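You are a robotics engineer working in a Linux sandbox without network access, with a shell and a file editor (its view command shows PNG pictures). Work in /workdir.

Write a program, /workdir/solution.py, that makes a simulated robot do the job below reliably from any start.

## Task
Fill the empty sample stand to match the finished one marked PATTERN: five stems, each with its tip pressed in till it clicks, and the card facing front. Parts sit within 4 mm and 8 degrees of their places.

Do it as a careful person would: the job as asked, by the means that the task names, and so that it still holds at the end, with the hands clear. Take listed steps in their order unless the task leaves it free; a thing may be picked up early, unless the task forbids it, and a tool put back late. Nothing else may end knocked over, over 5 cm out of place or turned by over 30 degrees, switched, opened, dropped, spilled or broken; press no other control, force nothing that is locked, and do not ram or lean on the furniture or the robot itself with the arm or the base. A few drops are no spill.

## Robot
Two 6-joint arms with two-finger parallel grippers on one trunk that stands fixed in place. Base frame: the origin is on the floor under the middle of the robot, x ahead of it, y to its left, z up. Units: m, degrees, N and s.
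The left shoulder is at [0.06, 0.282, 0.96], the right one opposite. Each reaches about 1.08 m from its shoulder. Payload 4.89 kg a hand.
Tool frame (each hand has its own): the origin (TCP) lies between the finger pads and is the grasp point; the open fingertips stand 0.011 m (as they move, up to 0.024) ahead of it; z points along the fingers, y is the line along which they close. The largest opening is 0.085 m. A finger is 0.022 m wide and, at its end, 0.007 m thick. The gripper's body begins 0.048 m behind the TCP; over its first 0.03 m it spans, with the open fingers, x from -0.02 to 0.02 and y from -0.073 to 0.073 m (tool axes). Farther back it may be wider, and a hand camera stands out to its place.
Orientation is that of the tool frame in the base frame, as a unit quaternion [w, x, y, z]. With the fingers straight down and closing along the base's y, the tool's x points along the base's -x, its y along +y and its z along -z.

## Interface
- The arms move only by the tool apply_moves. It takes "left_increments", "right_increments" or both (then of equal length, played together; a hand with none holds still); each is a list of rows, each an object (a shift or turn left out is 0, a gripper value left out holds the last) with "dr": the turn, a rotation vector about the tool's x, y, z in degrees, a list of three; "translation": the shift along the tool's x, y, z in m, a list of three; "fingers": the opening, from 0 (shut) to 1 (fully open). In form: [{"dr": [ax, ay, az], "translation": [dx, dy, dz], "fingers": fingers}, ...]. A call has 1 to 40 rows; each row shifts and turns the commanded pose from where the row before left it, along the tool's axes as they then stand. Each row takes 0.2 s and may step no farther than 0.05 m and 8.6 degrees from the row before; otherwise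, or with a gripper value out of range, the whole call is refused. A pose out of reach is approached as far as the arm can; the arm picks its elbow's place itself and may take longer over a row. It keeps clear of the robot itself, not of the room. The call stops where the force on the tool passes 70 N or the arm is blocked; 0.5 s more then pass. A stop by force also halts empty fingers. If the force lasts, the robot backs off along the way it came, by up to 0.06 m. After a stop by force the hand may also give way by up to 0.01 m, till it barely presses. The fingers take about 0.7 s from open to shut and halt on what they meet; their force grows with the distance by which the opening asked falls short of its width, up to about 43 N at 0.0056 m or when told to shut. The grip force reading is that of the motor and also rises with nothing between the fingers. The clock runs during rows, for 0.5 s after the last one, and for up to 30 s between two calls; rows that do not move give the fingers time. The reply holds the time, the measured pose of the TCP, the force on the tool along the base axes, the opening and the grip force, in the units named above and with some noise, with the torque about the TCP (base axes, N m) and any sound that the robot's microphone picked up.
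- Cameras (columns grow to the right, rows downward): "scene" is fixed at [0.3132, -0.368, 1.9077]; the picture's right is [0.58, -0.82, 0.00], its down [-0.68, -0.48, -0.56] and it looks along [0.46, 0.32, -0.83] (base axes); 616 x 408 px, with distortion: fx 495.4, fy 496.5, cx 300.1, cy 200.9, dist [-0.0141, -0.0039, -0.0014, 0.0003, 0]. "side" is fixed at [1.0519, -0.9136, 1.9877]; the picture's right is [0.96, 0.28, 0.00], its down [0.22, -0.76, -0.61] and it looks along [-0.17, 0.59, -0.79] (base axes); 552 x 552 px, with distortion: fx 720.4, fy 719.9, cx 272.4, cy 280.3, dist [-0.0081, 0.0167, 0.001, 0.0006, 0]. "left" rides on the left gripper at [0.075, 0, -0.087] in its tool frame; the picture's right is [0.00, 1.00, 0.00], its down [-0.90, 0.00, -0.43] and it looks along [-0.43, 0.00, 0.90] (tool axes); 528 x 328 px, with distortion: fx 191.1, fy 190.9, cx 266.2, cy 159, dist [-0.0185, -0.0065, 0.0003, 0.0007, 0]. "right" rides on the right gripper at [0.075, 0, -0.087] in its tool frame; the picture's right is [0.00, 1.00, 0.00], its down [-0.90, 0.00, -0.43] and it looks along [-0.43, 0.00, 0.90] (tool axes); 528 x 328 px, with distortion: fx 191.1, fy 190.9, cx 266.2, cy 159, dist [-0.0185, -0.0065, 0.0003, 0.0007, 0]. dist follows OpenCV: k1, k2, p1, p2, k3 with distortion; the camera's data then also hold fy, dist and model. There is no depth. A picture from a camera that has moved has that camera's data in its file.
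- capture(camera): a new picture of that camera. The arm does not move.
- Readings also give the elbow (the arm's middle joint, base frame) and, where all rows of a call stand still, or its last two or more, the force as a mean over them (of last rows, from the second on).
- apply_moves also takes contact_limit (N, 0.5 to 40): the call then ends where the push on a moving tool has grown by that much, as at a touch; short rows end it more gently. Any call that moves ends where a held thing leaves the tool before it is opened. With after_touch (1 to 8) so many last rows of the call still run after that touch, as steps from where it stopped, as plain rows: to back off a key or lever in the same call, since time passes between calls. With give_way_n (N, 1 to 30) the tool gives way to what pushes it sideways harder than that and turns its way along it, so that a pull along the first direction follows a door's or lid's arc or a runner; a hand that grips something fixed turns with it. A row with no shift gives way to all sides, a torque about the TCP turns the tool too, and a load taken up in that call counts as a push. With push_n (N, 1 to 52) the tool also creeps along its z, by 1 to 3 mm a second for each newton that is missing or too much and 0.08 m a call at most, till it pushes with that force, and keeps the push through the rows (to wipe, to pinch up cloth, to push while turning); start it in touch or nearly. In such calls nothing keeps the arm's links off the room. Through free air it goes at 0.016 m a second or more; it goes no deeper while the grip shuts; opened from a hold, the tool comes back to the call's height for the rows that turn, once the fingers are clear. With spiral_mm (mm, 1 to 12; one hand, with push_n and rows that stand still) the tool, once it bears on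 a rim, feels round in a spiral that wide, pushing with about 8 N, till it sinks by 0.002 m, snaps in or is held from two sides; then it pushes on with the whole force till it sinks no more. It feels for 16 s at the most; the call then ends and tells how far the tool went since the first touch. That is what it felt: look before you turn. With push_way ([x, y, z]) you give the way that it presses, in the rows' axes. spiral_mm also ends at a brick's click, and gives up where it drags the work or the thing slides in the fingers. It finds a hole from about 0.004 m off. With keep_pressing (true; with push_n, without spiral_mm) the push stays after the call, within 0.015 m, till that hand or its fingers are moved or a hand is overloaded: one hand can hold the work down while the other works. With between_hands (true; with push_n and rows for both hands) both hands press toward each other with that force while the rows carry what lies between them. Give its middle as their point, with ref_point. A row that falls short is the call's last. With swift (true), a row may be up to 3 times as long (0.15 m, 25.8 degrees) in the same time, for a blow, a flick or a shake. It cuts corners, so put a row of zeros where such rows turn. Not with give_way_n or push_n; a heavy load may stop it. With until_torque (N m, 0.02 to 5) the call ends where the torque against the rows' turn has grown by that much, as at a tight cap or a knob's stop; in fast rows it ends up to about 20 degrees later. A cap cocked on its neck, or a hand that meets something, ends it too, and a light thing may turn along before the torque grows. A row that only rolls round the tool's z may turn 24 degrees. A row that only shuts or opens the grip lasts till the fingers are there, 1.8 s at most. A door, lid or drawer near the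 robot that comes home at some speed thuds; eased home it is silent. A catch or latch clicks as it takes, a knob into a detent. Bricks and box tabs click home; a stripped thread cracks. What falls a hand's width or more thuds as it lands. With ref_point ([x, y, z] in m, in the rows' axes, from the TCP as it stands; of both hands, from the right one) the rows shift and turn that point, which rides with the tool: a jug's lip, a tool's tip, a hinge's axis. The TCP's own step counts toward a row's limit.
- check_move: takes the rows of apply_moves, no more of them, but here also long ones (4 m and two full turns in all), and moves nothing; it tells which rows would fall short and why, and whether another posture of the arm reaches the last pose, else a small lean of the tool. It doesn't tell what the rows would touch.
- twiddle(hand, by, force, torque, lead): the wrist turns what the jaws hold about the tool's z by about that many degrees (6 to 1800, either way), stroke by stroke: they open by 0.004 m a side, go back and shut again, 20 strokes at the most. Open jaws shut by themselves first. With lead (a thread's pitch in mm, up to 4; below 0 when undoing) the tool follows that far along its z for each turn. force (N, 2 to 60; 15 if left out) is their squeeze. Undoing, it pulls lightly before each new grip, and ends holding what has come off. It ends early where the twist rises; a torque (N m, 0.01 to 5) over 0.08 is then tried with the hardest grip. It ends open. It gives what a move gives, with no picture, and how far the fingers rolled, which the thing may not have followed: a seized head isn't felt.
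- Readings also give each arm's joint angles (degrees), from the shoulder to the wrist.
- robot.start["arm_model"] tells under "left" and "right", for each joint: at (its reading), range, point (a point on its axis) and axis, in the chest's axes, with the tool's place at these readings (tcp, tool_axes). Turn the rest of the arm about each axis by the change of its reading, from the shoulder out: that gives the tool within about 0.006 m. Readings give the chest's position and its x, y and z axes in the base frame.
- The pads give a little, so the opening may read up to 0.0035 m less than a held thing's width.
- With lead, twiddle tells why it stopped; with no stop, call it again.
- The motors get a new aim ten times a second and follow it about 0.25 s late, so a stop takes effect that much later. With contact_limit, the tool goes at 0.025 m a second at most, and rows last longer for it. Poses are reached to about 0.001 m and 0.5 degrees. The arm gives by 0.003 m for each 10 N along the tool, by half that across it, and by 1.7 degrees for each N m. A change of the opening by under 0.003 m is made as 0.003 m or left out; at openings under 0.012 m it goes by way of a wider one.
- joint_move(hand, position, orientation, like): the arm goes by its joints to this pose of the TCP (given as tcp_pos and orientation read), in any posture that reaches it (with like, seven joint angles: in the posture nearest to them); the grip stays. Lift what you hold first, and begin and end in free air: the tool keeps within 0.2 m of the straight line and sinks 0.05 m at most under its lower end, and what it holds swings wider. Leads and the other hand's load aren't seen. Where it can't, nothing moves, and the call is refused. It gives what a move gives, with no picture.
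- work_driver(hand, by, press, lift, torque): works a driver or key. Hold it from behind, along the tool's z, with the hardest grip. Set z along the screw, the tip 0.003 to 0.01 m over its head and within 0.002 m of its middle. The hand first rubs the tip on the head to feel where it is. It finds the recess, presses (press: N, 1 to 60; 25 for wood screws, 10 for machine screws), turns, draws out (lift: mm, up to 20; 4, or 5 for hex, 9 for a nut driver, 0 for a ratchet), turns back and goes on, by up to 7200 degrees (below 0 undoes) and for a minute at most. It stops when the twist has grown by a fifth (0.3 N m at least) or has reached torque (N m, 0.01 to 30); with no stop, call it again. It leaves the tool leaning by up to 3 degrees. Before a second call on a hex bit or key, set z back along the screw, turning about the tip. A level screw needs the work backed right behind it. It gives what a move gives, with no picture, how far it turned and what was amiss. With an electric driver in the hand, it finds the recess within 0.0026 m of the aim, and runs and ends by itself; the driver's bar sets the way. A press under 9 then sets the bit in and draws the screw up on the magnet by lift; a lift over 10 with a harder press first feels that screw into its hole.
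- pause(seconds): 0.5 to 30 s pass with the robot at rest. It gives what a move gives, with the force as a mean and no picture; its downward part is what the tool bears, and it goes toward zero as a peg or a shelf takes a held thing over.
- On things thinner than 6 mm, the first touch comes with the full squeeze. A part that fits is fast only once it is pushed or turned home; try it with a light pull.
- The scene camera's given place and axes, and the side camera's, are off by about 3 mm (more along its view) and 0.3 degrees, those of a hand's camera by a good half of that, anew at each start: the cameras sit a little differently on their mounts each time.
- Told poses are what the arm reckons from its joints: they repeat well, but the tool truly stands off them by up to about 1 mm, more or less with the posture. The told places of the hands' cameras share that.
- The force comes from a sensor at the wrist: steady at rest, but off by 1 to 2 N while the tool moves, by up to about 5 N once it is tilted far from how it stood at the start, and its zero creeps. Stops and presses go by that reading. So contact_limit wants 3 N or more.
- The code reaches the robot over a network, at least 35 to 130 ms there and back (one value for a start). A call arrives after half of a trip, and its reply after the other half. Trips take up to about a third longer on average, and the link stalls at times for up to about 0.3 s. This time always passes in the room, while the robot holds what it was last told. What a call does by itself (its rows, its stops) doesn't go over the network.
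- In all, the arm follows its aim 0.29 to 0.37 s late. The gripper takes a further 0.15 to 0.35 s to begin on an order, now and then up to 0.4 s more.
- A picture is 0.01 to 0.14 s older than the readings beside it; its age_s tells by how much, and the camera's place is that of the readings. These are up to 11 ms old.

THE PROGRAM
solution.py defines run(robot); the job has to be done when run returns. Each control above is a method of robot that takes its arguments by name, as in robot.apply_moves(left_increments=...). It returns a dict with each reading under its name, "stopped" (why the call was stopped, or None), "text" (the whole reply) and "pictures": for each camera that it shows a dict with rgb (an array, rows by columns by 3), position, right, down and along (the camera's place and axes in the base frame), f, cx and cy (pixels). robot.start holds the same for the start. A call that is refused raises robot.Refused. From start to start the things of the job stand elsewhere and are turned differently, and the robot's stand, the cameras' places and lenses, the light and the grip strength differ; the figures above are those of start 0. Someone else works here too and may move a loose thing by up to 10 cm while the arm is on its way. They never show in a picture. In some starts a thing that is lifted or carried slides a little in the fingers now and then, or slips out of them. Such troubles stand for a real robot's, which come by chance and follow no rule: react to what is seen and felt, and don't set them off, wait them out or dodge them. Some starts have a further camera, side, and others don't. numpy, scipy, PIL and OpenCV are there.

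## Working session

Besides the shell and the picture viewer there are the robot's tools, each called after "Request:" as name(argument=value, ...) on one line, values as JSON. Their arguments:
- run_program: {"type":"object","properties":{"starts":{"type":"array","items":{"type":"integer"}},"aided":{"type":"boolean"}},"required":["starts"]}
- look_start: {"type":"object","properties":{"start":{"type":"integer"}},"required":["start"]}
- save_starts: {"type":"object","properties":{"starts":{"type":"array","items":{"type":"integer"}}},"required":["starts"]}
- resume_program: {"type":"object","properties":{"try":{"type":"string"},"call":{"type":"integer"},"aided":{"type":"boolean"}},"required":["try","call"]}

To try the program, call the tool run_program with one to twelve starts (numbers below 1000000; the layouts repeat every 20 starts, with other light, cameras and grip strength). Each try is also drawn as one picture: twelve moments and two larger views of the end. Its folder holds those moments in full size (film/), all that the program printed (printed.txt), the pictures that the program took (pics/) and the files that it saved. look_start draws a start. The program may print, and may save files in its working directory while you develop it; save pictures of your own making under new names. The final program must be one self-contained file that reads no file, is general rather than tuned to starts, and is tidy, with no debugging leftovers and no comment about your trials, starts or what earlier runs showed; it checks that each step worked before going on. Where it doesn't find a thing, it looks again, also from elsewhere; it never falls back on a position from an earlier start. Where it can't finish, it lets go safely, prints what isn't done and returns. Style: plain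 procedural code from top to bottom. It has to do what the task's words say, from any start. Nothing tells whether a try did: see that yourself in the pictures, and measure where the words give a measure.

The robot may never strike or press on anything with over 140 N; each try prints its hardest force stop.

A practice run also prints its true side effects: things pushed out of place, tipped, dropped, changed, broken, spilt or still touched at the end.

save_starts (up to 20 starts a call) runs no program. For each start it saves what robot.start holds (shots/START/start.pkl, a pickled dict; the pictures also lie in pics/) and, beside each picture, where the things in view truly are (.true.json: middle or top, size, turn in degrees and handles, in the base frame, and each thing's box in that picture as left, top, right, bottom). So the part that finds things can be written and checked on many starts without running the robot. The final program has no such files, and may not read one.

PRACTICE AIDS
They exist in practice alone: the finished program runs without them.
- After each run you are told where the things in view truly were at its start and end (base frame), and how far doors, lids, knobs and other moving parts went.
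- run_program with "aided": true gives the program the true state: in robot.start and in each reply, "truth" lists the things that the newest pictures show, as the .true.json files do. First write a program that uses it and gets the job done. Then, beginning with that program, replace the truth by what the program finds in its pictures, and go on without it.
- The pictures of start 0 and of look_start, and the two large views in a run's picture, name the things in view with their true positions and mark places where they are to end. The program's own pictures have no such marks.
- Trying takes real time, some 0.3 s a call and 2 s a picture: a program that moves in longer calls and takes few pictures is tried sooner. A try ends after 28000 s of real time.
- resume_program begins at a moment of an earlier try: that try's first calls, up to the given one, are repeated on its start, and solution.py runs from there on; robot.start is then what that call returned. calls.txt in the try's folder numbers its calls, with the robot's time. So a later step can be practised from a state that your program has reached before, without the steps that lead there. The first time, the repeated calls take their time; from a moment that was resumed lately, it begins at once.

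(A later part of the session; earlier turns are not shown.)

View /workdir/v/a.png

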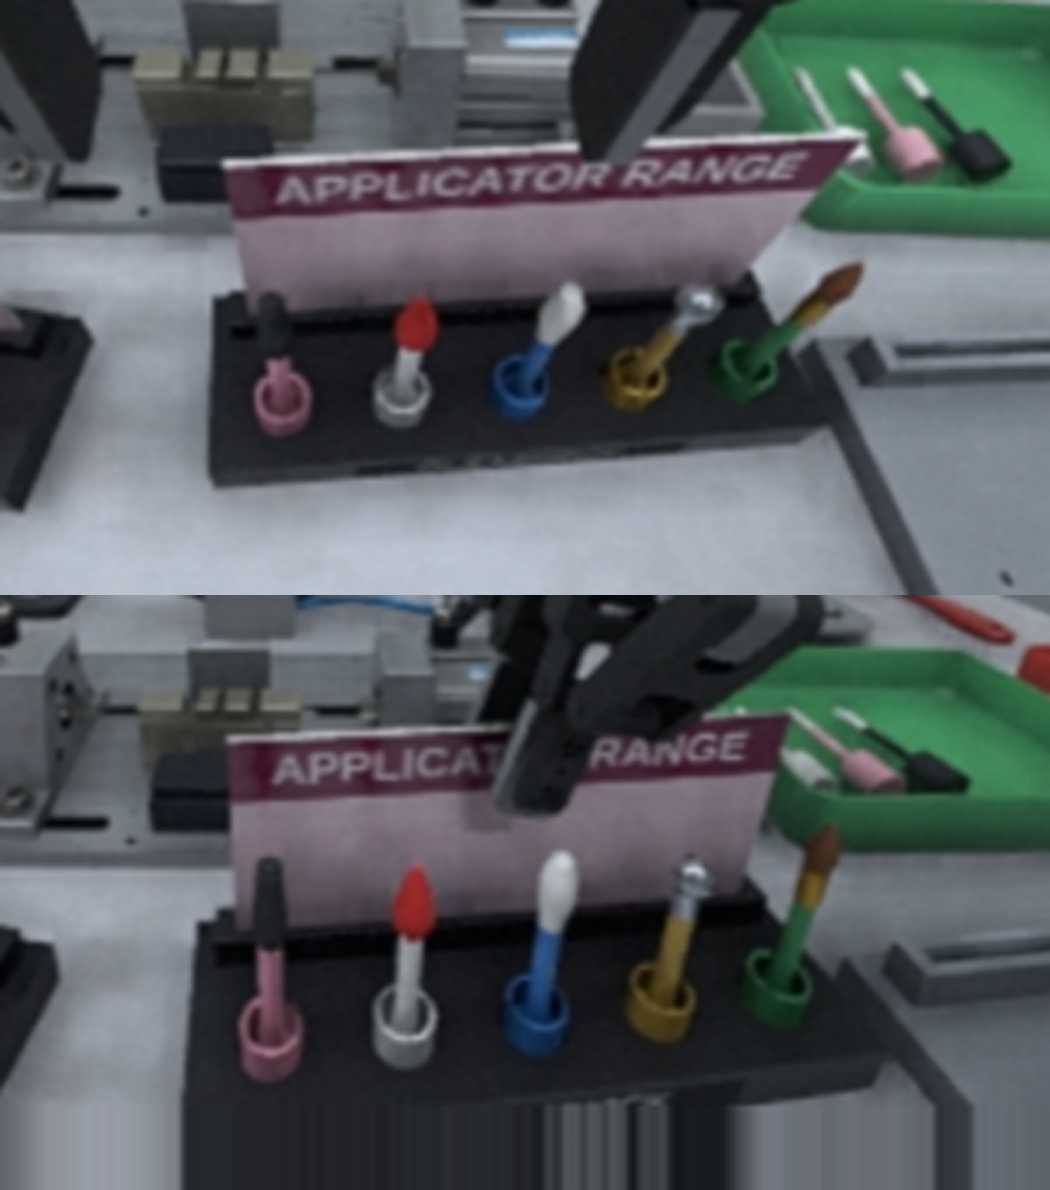

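Request:
run_program(starts=[1030,1031,1032,1033,1034,1035,1036,1037,1038,1039])

```text
start 1030: the program ran to its end; ended at 983 s after 492 calls; force stops 0; side effects: none; picture: runs/057_start1030/film.png
truly, at the start (base frame, m): empty sample stand middle [0.699, -0.056, 0.765], turned -87.0 degrees; header card middle [0.757, -0.348, 0.808], turned -86.0 degrees; pink sample stem middle [0.617, 0.146, 0.784], turned -88.0 degrees; white sample stem middle [0.612, 0.284, 0.784], turned -88.0 degrees; blue sample stem middle [0.618, 0.099, 0.784], turned -88.0 degrees; gold sample stem middle [0.614, 0.238, 0.784], turned -88.0 degrees; green sample stem middle [0.615, 0.192, 0.784], turned -88.0 degrees; mascara brush middle [0.776, -0.121, 0.754], turned -123.0 degrees; silicone tip middle [0.709, -0.483, 0.756], turned -6.0 degrees; large flocked tip middle [0.685, -0.395, 0.774], turned -86.0 degrees; steel ball tip middle [0.682, -0.354, 0.771], turned -86.0 degrees; lip brush middle [0.769, -0.197, 0.754], turned -176.0 degrees; tip board middle [0.717, -0.351, 0.765], turned -86.0 degrees; finished wand middle [0.897, -0.314, 0.763], turned 92.0 degrees; finished wand middle [0.897, -0.281, 0.763], turned 88.0 degrees; finished wand middle [0.897, -0.347, 0.763], turned 96.0 degrees
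truly, at the end (base frame, m): empty sample stand middle [0.701, -0.055, 0.765], turned -86.0 degrees; header card middle [0.723, -0.055, 0.813], turned -86.0 degrees; pink sample stem middle [0.682, 0.028, 0.785], turned -131.0 degrees; white sample stem middle [0.684, -0.014, 0.785], turned -84.0 degrees; blue sample stem middle [0.687, -0.056, 0.785], turned -100.0 degrees; gold sample stem middle [0.69, -0.099, 0.785], turned -77.0 degrees; green sample stem middle [0.693, -0.14, 0.785], turned -99.0 degrees; mascara brush middle [0.682, 0.027, 0.824], turned -153.0 degrees; silicone tip middle [0.684, -0.014, 0.821], turned -68.0 degrees; large flocked tip middle [0.687, -0.056, 0.822], turned -36.0 degrees; steel ball tip middle [0.69, -0.098, 0.819], turned -37.0 degrees; lip brush middle [0.693, -0.14, 0.824], turned -109.0 degrees; flocked tip middle [0.604, 0.557, 0.757], turned -71.0 degrees; tip tray middle [0.645, 0.569, 0.757], turned 0.0 degrees; flocked tip middle [0.646, 0.588, 0.757], turned 109.0 degrees; flocked tip middle [0.669, 0.58, 0.757], turned 152.0 degrees
truly, parts that move: right press trigger slides from 0 (shut) to 3 (open) mm: -0 at the start, -0 to -0 on the way, -0 at the end; staking pin slides from 0 (shut) to 6 (open) mm: -0 at the start, -0 to -0 on the way, -0 at the end
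Setback: the silicone tip slipped out of the fingers
Setback: the lip brush is no longer where it was
The stand matches the pattern.

start 1031: the program ran to its end; ended at 1333 s after 570 calls; force stops 0; side effects: none; picture: runs/057_start1031/film.png
truly, at the start (base frame, m): empty sample stand middle [0.884, 0.022, 0.765], turned -76.0 degrees; header card middle [0.899, -0.241, 0.808], turned -87.0 degrees; pink sample stem middle [0.761, 0.255, 0.784], turned -78.0 degrees; white sample stem middle [0.733, 0.391, 0.784], turned -78.0 degrees; blue sample stem middle [0.77, 0.21, 0.784], turned -78.0 degrees; gold sample stem middle [0.742, 0.345, 0.784], turned -78.0 degrees; green sample stem middle [0.751, 0.3, 0.784], turned -78.0 degrees; mascara brush middle [0.879, -0.45, 0.754], turned -137.0 degrees; silicone tip middle [0.828, -0.329, 0.773], turned -87.0 degrees; large flocked tip middle [0.826, -0.287, 0.774], turned -87.0 degrees; steel ball tip middle [0.824, -0.245, 0.771], turned -87.0 degrees; lip brush middle [0.754, -0.04, 0.754], turned -114.0 degrees; stem board middle [0.751, 0.3, 0.756], turned -78.0 degrees; pattern stand middle [0.903, 0.331, 0.803], turned -85.0 degrees; tip board middle [0.859, -0.243, 0.765], turned -87.0 degrees
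truly, at the end (base frame, m): empty sample stand middle [0.868, 0.013, 0.765], turned -86.0 degrees; header card middle [0.89, 0.013, 0.813], turned -86.0 degrees; pink sample stem middle [0.848, 0.095, 0.785], turned -125.0 degrees; white sample stem middle [0.85, 0.053, 0.785], turned -89.0 degrees; blue sample stem middle [0.854, 0.011, 0.785], turned -17.0 degrees; gold sample stem middle [0.857, -0.03, 0.785], turned -88.0 degrees; green sample stem middle [0.86, -0.072, 0.785], turned -89.0 degrees; mascara brush middle [0.848, 0.095, 0.824], turned 162.0 degrees; silicone tip middle [0.851, 0.053, 0.821], turned -37.0 degrees; large flocked tip middle [0.854, 0.011, 0.822], turned -37.0 degrees; steel ball tip middle [0.857, -0.03, 0.819], turned -37.0 degrees; lip brush middle [0.86, -0.072, 0.824], turned 27.0 degrees; stem board middle [0.751, 0.299, 0.756], turned -78.0 degrees
truly, parts that move: right press trigger slides from 0 (shut) to 3 (open) mm: -0 at the start, -0 to -0 on the way, -0 at the end; staking pin slides from 0 (shut) to 6 (open) mm: -0 at the start, -0 to -0 on the way, -0 at the end
Setback: the blue stem would not go in
Setback: the lip brush slipped out of the fingers
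The stand matches the pattern.

start 1032: the program ran to its end; ended at 809 s after 397 calls; force stops 0; side effects: none; picture: runs/057_start1032/film.png
truly, at the start (base frame, m): empty sample stand middle [0.768, -0.098, 0.765], turned -97.0 degrees; header card middle [0.801, -0.341, 0.808], turned -83.0 degrees; pink sample stem middle [0.64, 0.172, 0.784], turned -113.0 degrees; white sample stem middle [0.695, 0.299, 0.784], turned -113.0 degrees; blue sample stem middle [0.622, 0.13, 0.784], turned -113.0 degrees; gold sample stem middle [0.677, 0.257, 0.784], turned -113.0 degrees; green sample stem middle [0.659, 0.214, 0.784], turned -113.0 degrees; mascara brush middle [0.704, 0.073, 0.754], turned 113.0 degrees; silicone tip middle [0.737, -0.434, 0.773], turned -83.0 degrees; large flocked tip middle [0.732, -0.392, 0.774], turned -83.0 degrees; steel ball tip middle [0.727, -0.35, 0.771], turned -83.0 degrees; lip brush middle [0.671, -0.101, 0.754], turned -127.0 degrees; stem board middle [0.659, 0.214, 0.756], turned -113.0 degrees; pattern stand middle [0.809, 0.176, 0.803], turned -91.0 degrees; tip board middle [0.761, -0.346, 0.765], turned -83.0 degrees; staking pin middle [0.935, 0.089, 0.796], slid to -0.0 (shut 0.0, open 0.006)
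truly, at the end (base frame, m): empty sample stand middle [0.772, -0.098, 0.765], turned -97.0 degrees; header card middle [0.797, -0.101, 0.813], turned -97.0 degrees; pink sample stem middle [0.769, -0.013, 0.785], turned -165.0 degrees; white sample stem middle [0.763, -0.054, 0.785], turned -137.0 degrees; blue sample stem middle [0.758, -0.096, 0.785], turned -133.0 degrees; gold sample stem middle [0.753, -0.138, 0.785], turned -136.0 degrees; green sample stem middle [0.747, -0.179, 0.785], turned -136.0 degrees; mascara brush middle [0.769, -0.013, 0.824], turned 154.0 degrees; silicone tip middle [0.763, -0.054, 0.821], turned -65.0 degrees; large flocked tip middle [0.758, -0.096, 0.822], turned -45.0 degrees; steel ball tip middle [0.753, -0.138, 0.819], turned -45.0 degrees; lip brush middle [0.747, -0.179, 0.824], turned -120.0 degrees; tip tray middle [0.695, 0.569, 0.757], turned 0.0 degrees; mobile phone middle [0.7, 0.65, 0.754], turned -87.0 degrees; tip board middle [0.761, -0.346, 0.765], turned -83.0 degrees; stem board middle [0.659, 0.214, 0.756], turned -113.0 degrees
truly, parts that move: staking pin slides from 0 (shut) to 6 (open) mm: -0 at the start, -0 to -0 on the way, -0 at the end; right press trigger slides from 0 (shut) to 3 (open) mm: -0 at the start, -0 to -0 on the way, -0 at the end
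The stand matches the pattern.

start 1033: the program ran to its end; ended at 1860 s after 830 calls; force stops 1, the hardest at 70 N; side effects: head silicone on the floor; picture: runs/057_start1033/film.png
truly, at the start (base frame, m): empty sample stand middle [0.803, -0.083, 0.765], turned -79.0 degrees; header card middle [0.806, -0.38, 0.808], turned -90.0 degrees; pink sample stem middle [0.667, 0.096, 0.784], turned -93.0 degrees; white sample stem middle [0.675, 0.234, 0.784], turned -93.0 degrees; blue sample stem middle [0.665, 0.05, 0.784], turned -93.0 degrees; gold sample stem middle [0.672, 0.188, 0.784], turned -93.0 degrees; green sample stem middle [0.67, 0.142, 0.784], turned -93.0 degrees; mascara brush middle [0.609, -0.273, 0.754], turned 154.0 degrees; silicone tip middle [0.646, -0.533, 0.756], turned -129.0 degrees; large flocked tip middle [0.731, -0.422, 0.774], turned -90.0 degrees; steel ball tip middle [0.731, -0.38, 0.771], turned -90.0 degrees; lip brush middle [0.698, -0.523, 0.754], turned -40.0 degrees; stem board middle [0.67, 0.142, 0.756], turned -93.0 degrees; pattern stand middle [0.793, 0.171, 0.803], turned -99.0 degrees; tip board middle [0.766, -0.38, 0.765], turned -90.0 degrees; flocked tip middle [0.654, 0.507, 0.757], turned -71.0 degrees
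truly, at the end (base frame, m): empty sample stand middle [0.804, -0.085, 0.765], turned -80.0 degrees; header card middle [0.829, -0.082, 0.813], turned -80.0 degrees; pink sample stem middle [0.776, -0.005, 0.785], turned -125.0 degrees; white sample stem middle [0.784, -0.047, 0.785], turned -97.0 degrees; blue sample stem middle [0.791, -0.088, 0.785], turned -97.0 degrees; gold sample stem middle [0.797, -0.129, 0.785], turned -95.0 degrees; green sample stem middle [0.805, -0.171, 0.785], turned -98.0 degrees; mascara brush middle [0.776, -0.005, 0.824], turned -150.0 degrees; large flocked tip middle [0.791, -0.088, 0.822], turned -35.0 degrees; steel ball tip middle [0.797, -0.129, 0.819], turned -35.0 degrees; lip brush middle [0.805, -0.171, 0.824], turned -149.0 degrees; tip tray middle [0.695, 0.519, 0.757], turned 0.0 degrees; mobile phone middle [0.7, 0.6, 0.754], turned -87.0 degrees; tip board middle [0.766, -0.38, 0.765], turned -90.0 degrees
truly, parts that move: right press trigger slides from 0 (shut) to 3 (open) mm: -0 at the start, -0 to -0 on the way, -0 at the end; staking pin slides from 0 (shut) to 6 (open) mm: -0 at the start, -0 to -0 on the way, -0 at the end
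Setback: the silicone tip slipped out of the fingers
Setback: the right hand's move was cut short: stopped in row 1 (right hand): the force on the tool passed its limit at 70 N (the readings are from after the stop); the commanded pose is now the measured one
Not done: silicone tip

start 1034: the program ran to its end; ended at 810 s after 408 calls; force stops 0; side effects: none; picture: runs/057_start1034/film.png
truly, at the start (base frame, m): empty sample stand middle [0.849, 0.088, 0.765], turned -78.0 degrees; header card middle [0.854, -0.173, 0.808], turned -99.0 degrees; pink sample stem middle [0.731, 0.299, 0.784], turned -90.0 degrees; white sample stem middle [0.731, 0.437, 0.784], turned -90.0 degrees; blue sample stem middle [0.731, 0.252, 0.784], turned -90.0 degrees; gold sample stem middle [0.731, 0.391, 0.784], turned -90.0 degrees; green sample stem middle [0.731, 0.345, 0.784], turned -90.0 degrees; mascara brush middle [0.694, -0.131, 0.754], turned 120.0 degrees; silicone tip middle [0.692, -0.326, 0.756], turned -19.0 degrees; large flocked tip middle [0.773, -0.202, 0.774], turned -99.0 degrees; steel ball tip middle [0.78, -0.161, 0.771], turned -99.0 degrees; stem board middle [0.731, 0.345, 0.756], turned -90.0 degrees; pattern stand middle [0.852, 0.352, 0.803], turned -92.0 degrees; tip board middle [0.814, -0.167, 0.765], turned -99.0 degrees
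truly, at the end (base frame, m): empty sample stand middle [0.849, 0.088, 0.765], turned -78.0 degrees; header card middle [0.874, 0.093, 0.813], turned -78.0 degrees; pink sample stem middle [0.817, 0.167, 0.785], turned -122.0 degrees; white sample stem middle [0.826, 0.126, 0.785], turned -153.0 degrees; blue sample stem middle [0.835, 0.084, 0.785], turned -92.0 degrees; gold sample stem middle [0.844, 0.043, 0.785], turned -93.0 degrees; green sample stem middle [0.854, 0.002, 0.785], turned -92.0 degrees; mascara brush middle [0.817, 0.167, 0.824], turned -104.0 degrees; silicone tip middle [0.826, 0.126, 0.821], turned -125.0 degrees; large flocked tip middle [0.835, 0.085, 0.822], turned -60.0 degrees; steel ball tip middle [0.844, 0.043, 0.819], turned -43.0 degrees; lip brush middle [0.854, 0.002, 0.824], turned -113.0 degrees; stem board middle [0.731, 0.345, 0.756], turned -90.0 degrees; tip tray middle [0.745, 0.719, 0.757], turned 0.0 degrees
truly, parts that move: right press trigger slides from 0 (shut) to 3 (open) mm: -0 at the start, -0 to -0 on the way, -0 at the end; staking pin slides from 0 (shut) to 6 (open) mm: -0 at the start, -0 to -0 on the way, -0 at the end
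Setback: the white stem slipped out of the fingers
The stand matches the pattern.

start 1035: the program ran to its end; ended at 764 s after 385 calls; force stops 0; side effects: none; picture: runs/057_start1035/film.png
truly, at the start (base frame, m): empty sample stand middle [0.683, -0.082, 0.765], turned -100.0 degrees; header card middle [0.706, -0.33, 0.808], turned -90.0 degrees; pink sample stem middle [0.581, 0.149, 0.784], turned -90.0 degrees; white sample stem middle [0.581, 0.287, 0.784], turned -90.0 degrees; blue sample stem middle [0.581, 0.102, 0.784], turned -90.0 degrees; gold sample stem middle [0.581, 0.241, 0.784], turned -90.0 degrees; green sample stem middle [0.581, 0.195, 0.784], turned -90.0 degrees; mascara brush middle [0.509, -0.166, 0.754], turned 164.0 degrees; silicone tip middle [0.584, -0.5, 0.756], turned 88.0 degrees; large flocked tip middle [0.631, -0.372, 0.774], turned -90.0 degrees; steel ball tip middle [0.631, -0.33, 0.771], turned -90.0 degrees; lip brush middle [0.569, -0.349, 0.754], turned -154.0 degrees; applicator wand middle [0.809, 0.386, 0.763], turned 179.0 degrees; pattern stand middle [0.673, 0.184, 0.803], turned -90.0 degrees; applicator wand middle [0.833, 0.388, 0.763], turned -176.0 degrees; applicator wand middle [0.869, 0.363, 0.763], turned -175.0 degrees
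truly, at the end (base frame, m): empty sample stand middle [0.685, -0.083, 0.765], turned -101.0 degrees; header card middle [0.707, -0.087, 0.813], turned -101.0 degrees; pink sample stem middle [0.687, 0.002, 0.785], turned -145.0 degrees; white sample stem middle [0.679, -0.039, 0.785], turned -114.0 degrees; blue sample stem middle [0.671, -0.081, 0.785], turned -116.0 degrees; gold sample stem middle [0.664, -0.122, 0.785], turned -115.0 degrees; green sample stem middle [0.656, -0.163, 0.785], turned -116.0 degrees; mascara brush middle [0.687, 0.002, 0.824], turned -128.0 degrees; silicone tip middle [0.679, -0.039, 0.821], turned -132.0 degrees; large flocked tip middle [0.671, -0.081, 0.822], turned -56.0 degrees; steel ball tip middle [0.664, -0.122, 0.819], turned -56.0 degrees; lip brush middle [0.656, -0.163, 0.824], turned -169.0 degrees; tip tray middle [0.595, 0.569, 0.757], turned 0.0 degrees; flocked tip middle [0.634, 0.567, 0.757], turned -81.0 degrees; flocked tip middle [0.637, 0.558, 0.757], turned -75.0 degrees; flocked tip middle [0.639, 0.579, 0.757], turned -78.0 degrees
truly, parts that move: right press trigger slides from 0 (shut) to 3 (open) mm: -0 at the start, -0 to -0 on the way, -0 at the end; staking pin slides from 0 (shut) to 6 (open) mm: -0 at the start, -0 to -0 on the way, -0 at the end
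The stand matches the pattern.

start 1036: the program ran to its end; ended at 727 s after 369 calls; force stops 0; side effects: none; picture: runs/057_start1036/film.png
truly, at the start (base frame, m): empty sample stand middle [0.799, -0.066, 0.765], turned -72.0 degrees; header card middle [0.856, -0.33, 0.808], turned -90.0 degrees; pink sample stem middle [0.717, 0.143, 0.784], turned -74.0 degrees; white sample stem middle [0.679, 0.277, 0.784], turned -74.0 degrees; blue sample stem middle [0.73, 0.099, 0.784], turned -74.0 degrees; gold sample stem middle [0.692, 0.232, 0.784], turned -74.0 degrees; green sample stem middle [0.705, 0.188, 0.784], turned -74.0 degrees; mascara brush middle [0.667, -0.29, 0.754], turned 169.0 degrees; silicone tip middle [0.719, -0.471, 0.756], turned 75.0 degrees; large flocked tip middle [0.781, -0.372, 0.774], turned -90.0 degrees; steel ball tip middle [0.781, -0.33, 0.771], turned -90.0 degrees; lip brush middle [0.693, -0.142, 0.754], turned 88.0 degrees; stem board middle [0.705, 0.188, 0.756], turned -74.0 degrees; pattern stand middle [0.84, 0.19, 0.803], turned -84.0 degrees
truly, at the end (base frame, m): empty sample stand middle [0.799, -0.066, 0.765], turned -72.0 degrees; header card middle [0.82, -0.06, 0.813], turned -72.0 degrees; pink sample stem middle [0.76, 0.009, 0.785], turned -98.0 degrees; white sample stem middle [0.773, -0.031, 0.785], turned -69.0 degrees; blue sample stem middle [0.786, -0.071, 0.785], turned -70.0 degrees; gold sample stem middle [0.798, -0.111, 0.785], turned -69.0 degrees; green sample stem middle [0.811, -0.15, 0.785], turned -70.0 degrees; mascara brush middle [0.76, 0.009, 0.824], turned -140.0 degrees; silicone tip middle [0.773, -0.03, 0.821], turned -133.0 degrees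; large flocked tip middle [0.786, -0.071, 0.822], turned -27.0 degrees; steel ball tip middle [0.798, -0.111, 0.819], turned -27.0 degrees; lip brush middle [0.811, -0.151, 0.824], turned -96.0 degrees; tip tray middle [0.745, 0.569, 0.757], turned 0.0 degrees; mobile phone middle [0.75, 0.65, 0.754], turned -87.0 degrees; flocked tip middle [0.787, 0.558, 0.757], turned -75.0 degrees
truly, parts that move: right press trigger slides from 0 (shut) to 3 (open) mm: -0 at the start, -0 to -0 on the way, -0 at the end; staking pin slides from 0 (shut) to 6 (open) mm: -0 at the start, -0 to -0 on the way, -0 at the end
The stand matches the pattern.

start 1037: the program ran to its end; ended at 1582 s after 700 calls; force stops 0; side effects: none; picture: runs/057_start1037/film.png
truly, at the start (base frame, m): empty sample stand middle [0.849, 0.047, 0.765], turned -77.0 degrees; header card middle [0.853, -0.234, 0.808], turned -87.0 degrees; pink sample stem middle [0.719, 0.252, 0.784], turned -88.0 degrees; white sample stem middle [0.714, 0.39, 0.784], turned -88.0 degrees; blue sample stem middle [0.721, 0.206, 0.784], turned -88.0 degrees; gold sample stem middle [0.716, 0.344, 0.784], turned -88.0 degrees; green sample stem middle [0.718, 0.298, 0.784], turned -88.0 degrees; mascara brush middle [0.724, 0.086, 0.754], turned -144.0 degrees; silicone tip middle [0.799, -0.361, 0.756], turned -86.0 degrees; large flocked tip middle [0.78, -0.28, 0.774], turned -87.0 degrees; steel ball tip middle [0.778, -0.238, 0.771], turned -87.0 degrees; lip brush middle [0.697, -0.227, 0.754], turned -151.0 degrees; stem board middle [0.718, 0.298, 0.756], turned -88.0 degrees; flocked tip middle [0.723, 0.646, 0.757], turned -97.0 degrees; pattern stand middle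 [0.854, 0.334, 0.803], turned -87.0 degrees; flocked tip middle [0.731, 0.673, 0.757], turned -70.0 degrees
truly, at the end (base frame, m): empty sample stand middle [0.879, 0.052, 0.765], turned -89.0 degrees; header card middle [0.901, 0.052, 0.813], turned -89.0 degrees; pink sample stem middle [0.863, 0.136, 0.785], turned -133.0 degrees; white sample stem middle [0.864, 0.094, 0.785], turned -104.0 degrees; blue sample stem middle [0.865, 0.052, 0.785], turned -87.0 degrees; gold sample stem middle [0.866, 0.01, 0.785], turned -23.0 degrees; green sample stem middle [0.867, -0.032, 0.785], turned -101.0 degrees; mascara brush middle [0.863, 0.136, 0.824], turned 111.0 degrees; silicone tip middle [0.864, 0.094, 0.821], turned -31.0 degrees; large flocked tip middle [0.865, 0.052, 0.822], turned -21.0 degrees; steel ball tip middle [0.866, 0.01, 0.819], turned -40.0 degrees; lip brush middle [0.867, -0.032, 0.824], turned -111.0 degrees; stem board middle [0.718, 0.298, 0.756], turned -88.0 degrees; tip tray middle [0.745, 0.669, 0.757], turned 0.0 degrees; flocked tip middle [0.788, 0.658, 0.757], turned -75.0 degrees
truly, parts that move: right press trigger slides from 0 (shut) to 3 (open) mm: -0 at the start, -0 to -0 on the way, -0 at the end; staking pin slides from 0 (shut) to 6 (open) mm: -0 at the start, -0 to -0 on the way, -0 at the end
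Setback: the place for the gold stem is no longer where it was
Setback: the gold stem slipped out of the fingers
The stand matches the pattern.

start 1038: the program ran to its end; ended at 952 s after 456 calls; force stops 0; side effects: none; picture: runs/057_start1038/film.png
truly, at the start (base frame, m): empty sample stand middle [0.853, -0.114, 0.765], turned -103.0 degrees; header card middle [0.902, -0.37, 0.808], turned -90.0 degrees; pink sample stem middle [0.763, 0.098, 0.784], turned -92.0 degrees; white sample stem middle [0.768, 0.236, 0.784], turned -92.0 degrees; blue sample stem middle [0.761, 0.052, 0.784], turned -92.0 degrees; gold sample stem middle [0.766, 0.19, 0.784], turned -92.0 degrees; green sample stem middle [0.764, 0.144, 0.784], turned -92.0 degrees; mascara brush middle [0.948, -0.347, 0.754], turned 167.0 degrees; silicone tip middle [0.778, -0.442, 0.756], turned -90.0 degrees; large flocked tip middle [0.827, -0.412, 0.774], turned -90.0 degrees; steel ball tip middle [0.827, -0.371, 0.771], turned -90.0 degrees; lip brush middle [0.765, -0.086, 0.754], turned -28.0 degrees; stem board middle [0.764, 0.144, 0.756], turned -92.0 degrees; pattern stand middle [0.885, 0.177, 0.803], turned -85.0 degrees; tip tray middle [0.795, 0.519, 0.757], turned 0.0 degrees; applicator wand middle [1.009, 0.336, 0.763], turned 179.0 degrees
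truly, at the end (base frame, m): empty sample stand middle [0.853, -0.115, 0.765], turned -105.0 degrees; header card middle [0.876, -0.122, 0.813], turned -105.0 degrees; pink sample stem middle [0.862, -0.03, 0.785], turned -150.0 degrees; white sample stem middle [0.851, -0.072, 0.785], turned -121.0 degrees; blue sample stem middle [0.84, -0.112, 0.785], turned -121.0 degrees; gold sample stem middle [0.829, -0.152, 0.785], turned -122.0 degrees; green sample stem middle [0.818, -0.192, 0.785], turned -122.0 degrees; mascara brush middle [0.862, -0.031, 0.824], turned 141.0 degrees; silicone tip middle [0.851, -0.072, 0.821], turned -175.0 degrees; large flocked tip middle [0.84, -0.112, 0.822], turned -61.0 degrees; steel ball tip middle [0.829, -0.152, 0.819], turned -60.0 degrees; lip brush middle [0.818, -0.192, 0.824], turned -125.0 degrees; tip tray middle [0.795, 0.519, 0.757], turned 0.0 degrees; mobile phone middle [0.8, 0.6, 0.754], turned -87.0 degrees
truly, parts that move: right press trigger slides from 0 (shut) to 3 (open) mm: -0 at the start, -0 to -0 on the way, -0 at the end; staking pin slides from 0 (shut) to 6 (open) mm: -0 at the start, -0 to -0 on the way, -0 at the end
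The stand matches the pattern.

start 1039: the program ran to its end; ended at 1005 s after 464 calls; force stops 0; side effects: none; picture: runs/057_start1039/film.png
truly, at the start (base frame, m): empty sample stand middle [0.791, -0.074, 0.765], turned -96.0 degrees; header card middle [0.798, -0.325, 0.808], turned -92.0 degrees; pink sample stem middle [0.666, 0.129, 0.784], turned -79.0 degrees; white sample stem middle [0.64, 0.265, 0.784], turned -79.0 degrees; blue sample stem middle [0.674, 0.084, 0.784], turned -79.0 degrees; gold sample stem middle [0.649, 0.22, 0.784], turned -79.0 degrees; green sample stem middle [0.657, 0.175, 0.784], turned -79.0 degrees; mascara brush middle [0.662, -0.251, 0.754], turned -143.0 degrees; silicone tip middle [0.72, -0.407, 0.773], turned -92.0 degrees; large flocked tip middle [0.722, -0.365, 0.774], turned -92.0 degrees; steel ball tip middle [0.723, -0.323, 0.771], turned -92.0 degrees; lip brush middle [0.844, -0.238, 0.754], turned -6.0 degrees; stem board middle [0.657, 0.175, 0.756], turned -79.0 degrees; pattern stand middle [0.803, 0.216, 0.803], turned -84.0 degrees; tip board middle [0.758, -0.324, 0.765], turned -92.0 degrees
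truly, at the end (base frame, m): empty sample stand middle [0.78, -0.065, 0.765], turned -97.0 degrees; header card middle [0.804, -0.068, 0.813], turned -97.0 degrees; pink sample stem middle [0.776, 0.02, 0.785], turned -112.0 degrees; white sample stem middle [0.771, -0.022, 0.785], turned -90.0 degrees; blue sample stem middle [0.766, -0.064, 0.785], turned -101.0 degrees; gold sample stem middle [0.762, -0.105, 0.785], turned -101.0 degrees; green sample stem middle [0.757, -0.147, 0.785], turned -94.0 degrees; mascara brush middle [0.776, 0.02, 0.824], turned -122.0 degrees; silicone tip middle [0.771, -0.022, 0.821], turned -54.0 degrees; large flocked tip middle [0.766, -0.064, 0.822], turned -54.0 degrees; steel ball tip middle [0.762, -0.105, 0.819], turned -54.0 degrees; lip brush middle [0.757, -0.147, 0.824], turned -164.0 degrees; flocked tip middle [0.644, 0.578, 0.757], turned -6.0 degrees; flocked tip middle [0.654, 0.557, 0.757], turned -71.0 degrees; flocked tip middle [0.664, 0.579, 0.757], turned -67.0 degrees; flocked tip middle [0.681, 0.573, 0.757], turned -70.0 degrees
truly, parts that move: right press trigger slides from 0 (shut) to 3 (open) mm: -0 at the start, -0 to -0 on the way, -0 at the end; staking pin slides from 0 (shut) to 6 (open) mm: -0 at the start, -0 to -0 on the way, -0 at the end
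Setback: the fingers did not get hold of the lip brush
The stand matches the pattern.
```

```bash
cd /workdir && f=runs/057_start1033; head -3 $f/calls.txt | cut -c1-300; grep -n -i -E 'stop|left the|thud|force' $f/calls.txt | cut -c1-260 | grep -v -i 'contact' | head -30; ls $f/film; cat rp.py | head -40
```

```text
1 3.3 s apply_moves
2 6.8 s apply_moves
3 11.1 s apply_moves
00_0s.png
01_53s.png
02_112s.png
03_184s.png
04_302s.png
05_426s.png
06_671s.png
07_877s.png
08_1083s.png
09_1341s.png
10_1569s.png
11_1860s.png
"""replay a logged run offline"""
from dv import *
import os,sys
np.set_printoptions(precision=3,suppress=True,linewidth=200)
def folder(s):
    return s if isinstance(s,str) and '_' in s and os.path.isdir(s) else os.path.dirname(sorted(glob.glob(f'runs/*_start{s}/notes.txt'))[-1])
def loadlog(s):
    d=folder(s); L=pickle.load(open(d+'/log.pkl','rb'))
    fs=[f for f in sorted(glob.glob(d+'/pics/*.png'),key=lambda f:int(os.path.basename(f).split('_')[0])) if not os.path.basename(f).startswith('000_')]
    i=0
    for n,k,r in L:
        if not isinstance(r,dict): continue
        for c,p in r['pictures'].items():
            if n=='start': f=d+f'/pics/000_{c}.png'
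            else: f=fs[i]; i+=1; assert c in f,(f,c)
            p['rgb']=cv2.imread(f)[...,::-1].copy(); p['file']=f
    return L
class Stop(BaseException): pass
class Fake:
    replay=1
    class Refused(Exception): pass
    def __init__(s,L,upto=1e9): s.L=L; s.i=0; s.start=L[0][2]; s.upto=upto
    def __getattr__(s,n):
        def f(**k):
            s.i+=1
            if s.i>=min(len(s.L),s.upto) or s.L[s.i][0]!=n or set(s.L[s.i][1])!=set(k): print('replay stops at',s.i); raise Stop
            if isinstance(s.L[s.i][2],str): raise s.Refused(s.L[s.i][2])
            return s.L[s.i][2]
        return f
def replay(s,upto=1e9,code=None,patch=None):
    G={}; exec(compile(code or open(folder(s)+'/solution.py').read(),'sol','exec'),G); G['LIMIT']=1e9; S=G['SKETCH']
    def dr(tag,pics,model,at):
        for p in pics:
            im=draw(G,p,model(p),scale=4); big=cv2.resize(p.mask,None,fx=4,fy=4,interpolation=cv2.INTER_NEAREST)
            im[...,2]=np.where(big>0.5,im[...,2],np.maximum(im[...,2],70))
            S.append((len(G['REC'].log)-1,tag,crop(G,p,im,at+0.008*G['UP'],40,4)))
    G['draw']=dr
    if patch: patch(G)
    try: G['run'](Fake(loadlog(s),upto))
    except Stop: pass
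```

View /workdir/runs/057_start1033/film.png

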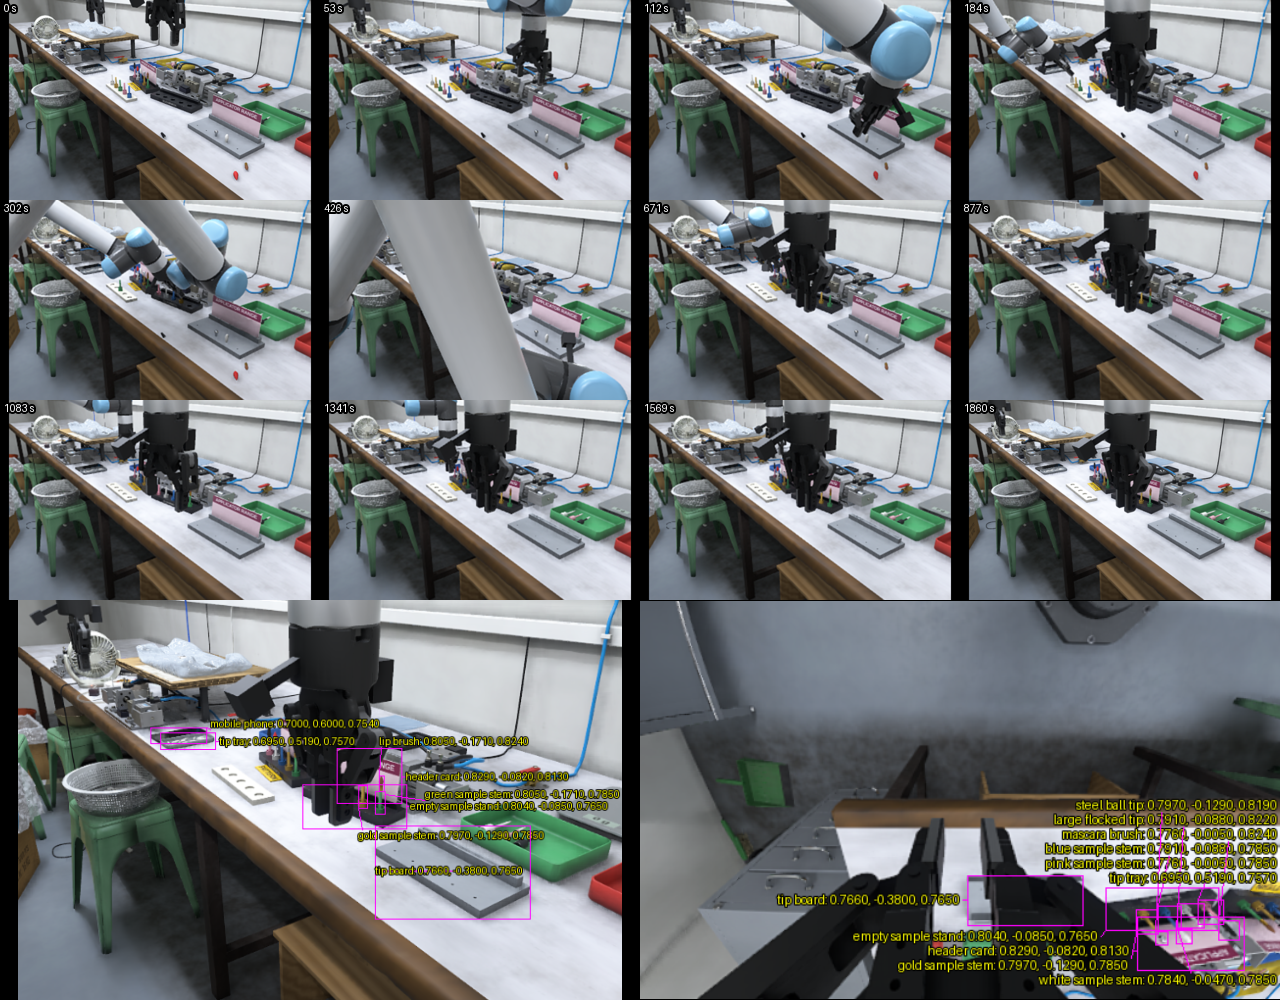

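```bash
cd /workdir && f=runs/057_start1033; awk '$2>425 && $2<700' $f/calls.txt | awk '{printf "%s:%s:%s ", $1,$2,substr($4,1,3)}'; echo; ls $f/pics | grep png | sort -n | awk -F_ '$1>215 && $1<340' | tr '\n' ' '; cat $f/pics/$(ls $f/pics | grep json | sort -n | sed -n 60p)
```

```text
208:426.3:app 209:427.6:app 210:429.2:app 211:430.9:app 212:432.6:app 213:440.1:app 214:445.2:app 215:450.0:app 216:450.1:cap 217:452.3:app 218:452.4:cap 219:455.1:app 220:455.2:cap 221:457.5:app 222:457.6:cap 223:462.9:app 224:467.1:app 225:467.2:cap 226:469.5:app 227:469.6:cap 228:472.3:app 229:472.4:cap 230:474.7:app 231:474.8:cap 232:486.1:app 233:486.2:cap 234:488.6:app 235:488.6:cap 236:496.8:app 237:496.9:cap 238:508.1:app 239:510.1:app 240:510.2:cap 241:512.9:app 242:515.4:app 243:517.5:app 244:519.0:app 245:520.5:app 246:527.4:app 247:531.3:app 248:531.4:cap 249:533.7:app 250:533.8:cap 251:536.5:app 252:536.5:cap 253:538.6:app 254:538.7:cap 255:544.0:app 256:548.3:app 257:548.3:cap 258:550.6:app 259:550.7:cap 260:553.4:app 261:553.5:cap 262:555.8:app 263:555.9:cap 264:563.4:app 265:568.7:app 266:568.8:cap 267:572.4:app 268:572.5:cap 269:577.1:app 270:577.2:cap 271:582.5:app 272:587.6:app 273:587.7:cap 274:592.0:app 275:592.1:cap 276:594.6:app 277:594.7:cap 278:597.2:app 279:597.3:cap 280:599.8:app 281:599.9:cap 282:602.4:app 283:602.5:cap 284:605.0:app 285:605.1:cap 286:608.8:app 287:608.9:cap 288:614.6:app 289:619.3:app 290:619.4:cap 291:623.4:app 292:623.4:cap 293:627.2:app 294:627.3:cap 295:634.2:app 296:634.2:cap 297:637.8:app 298:637.9:cap 299:643.2:app 300:643.3:cap 301:650.6:app 302:650.7:cap 303:654.2:app 304:654.3:cap 305:659.7:app 306:659.8:cap 307:667.1:app 308:667.2:cap 309:670.8:app 310:670.8:cap 311:676.2:app 312:676.3:cap 313:683.7:app 314:683.8:cap 315:687.3:app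 316:687.4:cap 317:692.8:app 318:692.9:cap 319:697.7:app 
217_right.png 218_left.png 220_right.png 221_left.png 223_right.png 224_left.png 240_right.png 253_left.png 255_left.png 257_left.png 259_left.png 262_right.png 264_right.png 266_right.png 269_right.png 271_right.png 273_right.png 275_right.png 279_right.png 287_left.png 289_left.png 292_left.png 294_left.png 297_right.png 299_right.png 301_right.png 303_right.png 307_left.png 309_left.png 311_left.png 314_right.png 316_right.png 318_right.png 320_right.png 323_right.png 325_right.png 327_right.png 329_right.png 332_left.png 334_left.png 336_left.png 339_left.png {"position": [0.7775, -0.3446, 0.8956], "right": [-0.6876, 0.7261, 0.0033], "down": [0.1888, 0.1743, 0.9664], "along": [0.7011, 0.6651, -0.257], "f": 191.1, "cx": 266.2, "cy": 159.0, "fy": 190.9, "dist": [-0.0185, -0.0065, 0.0003, 0.0007, 0], "model": "radial", "age_s": 0.038}
```

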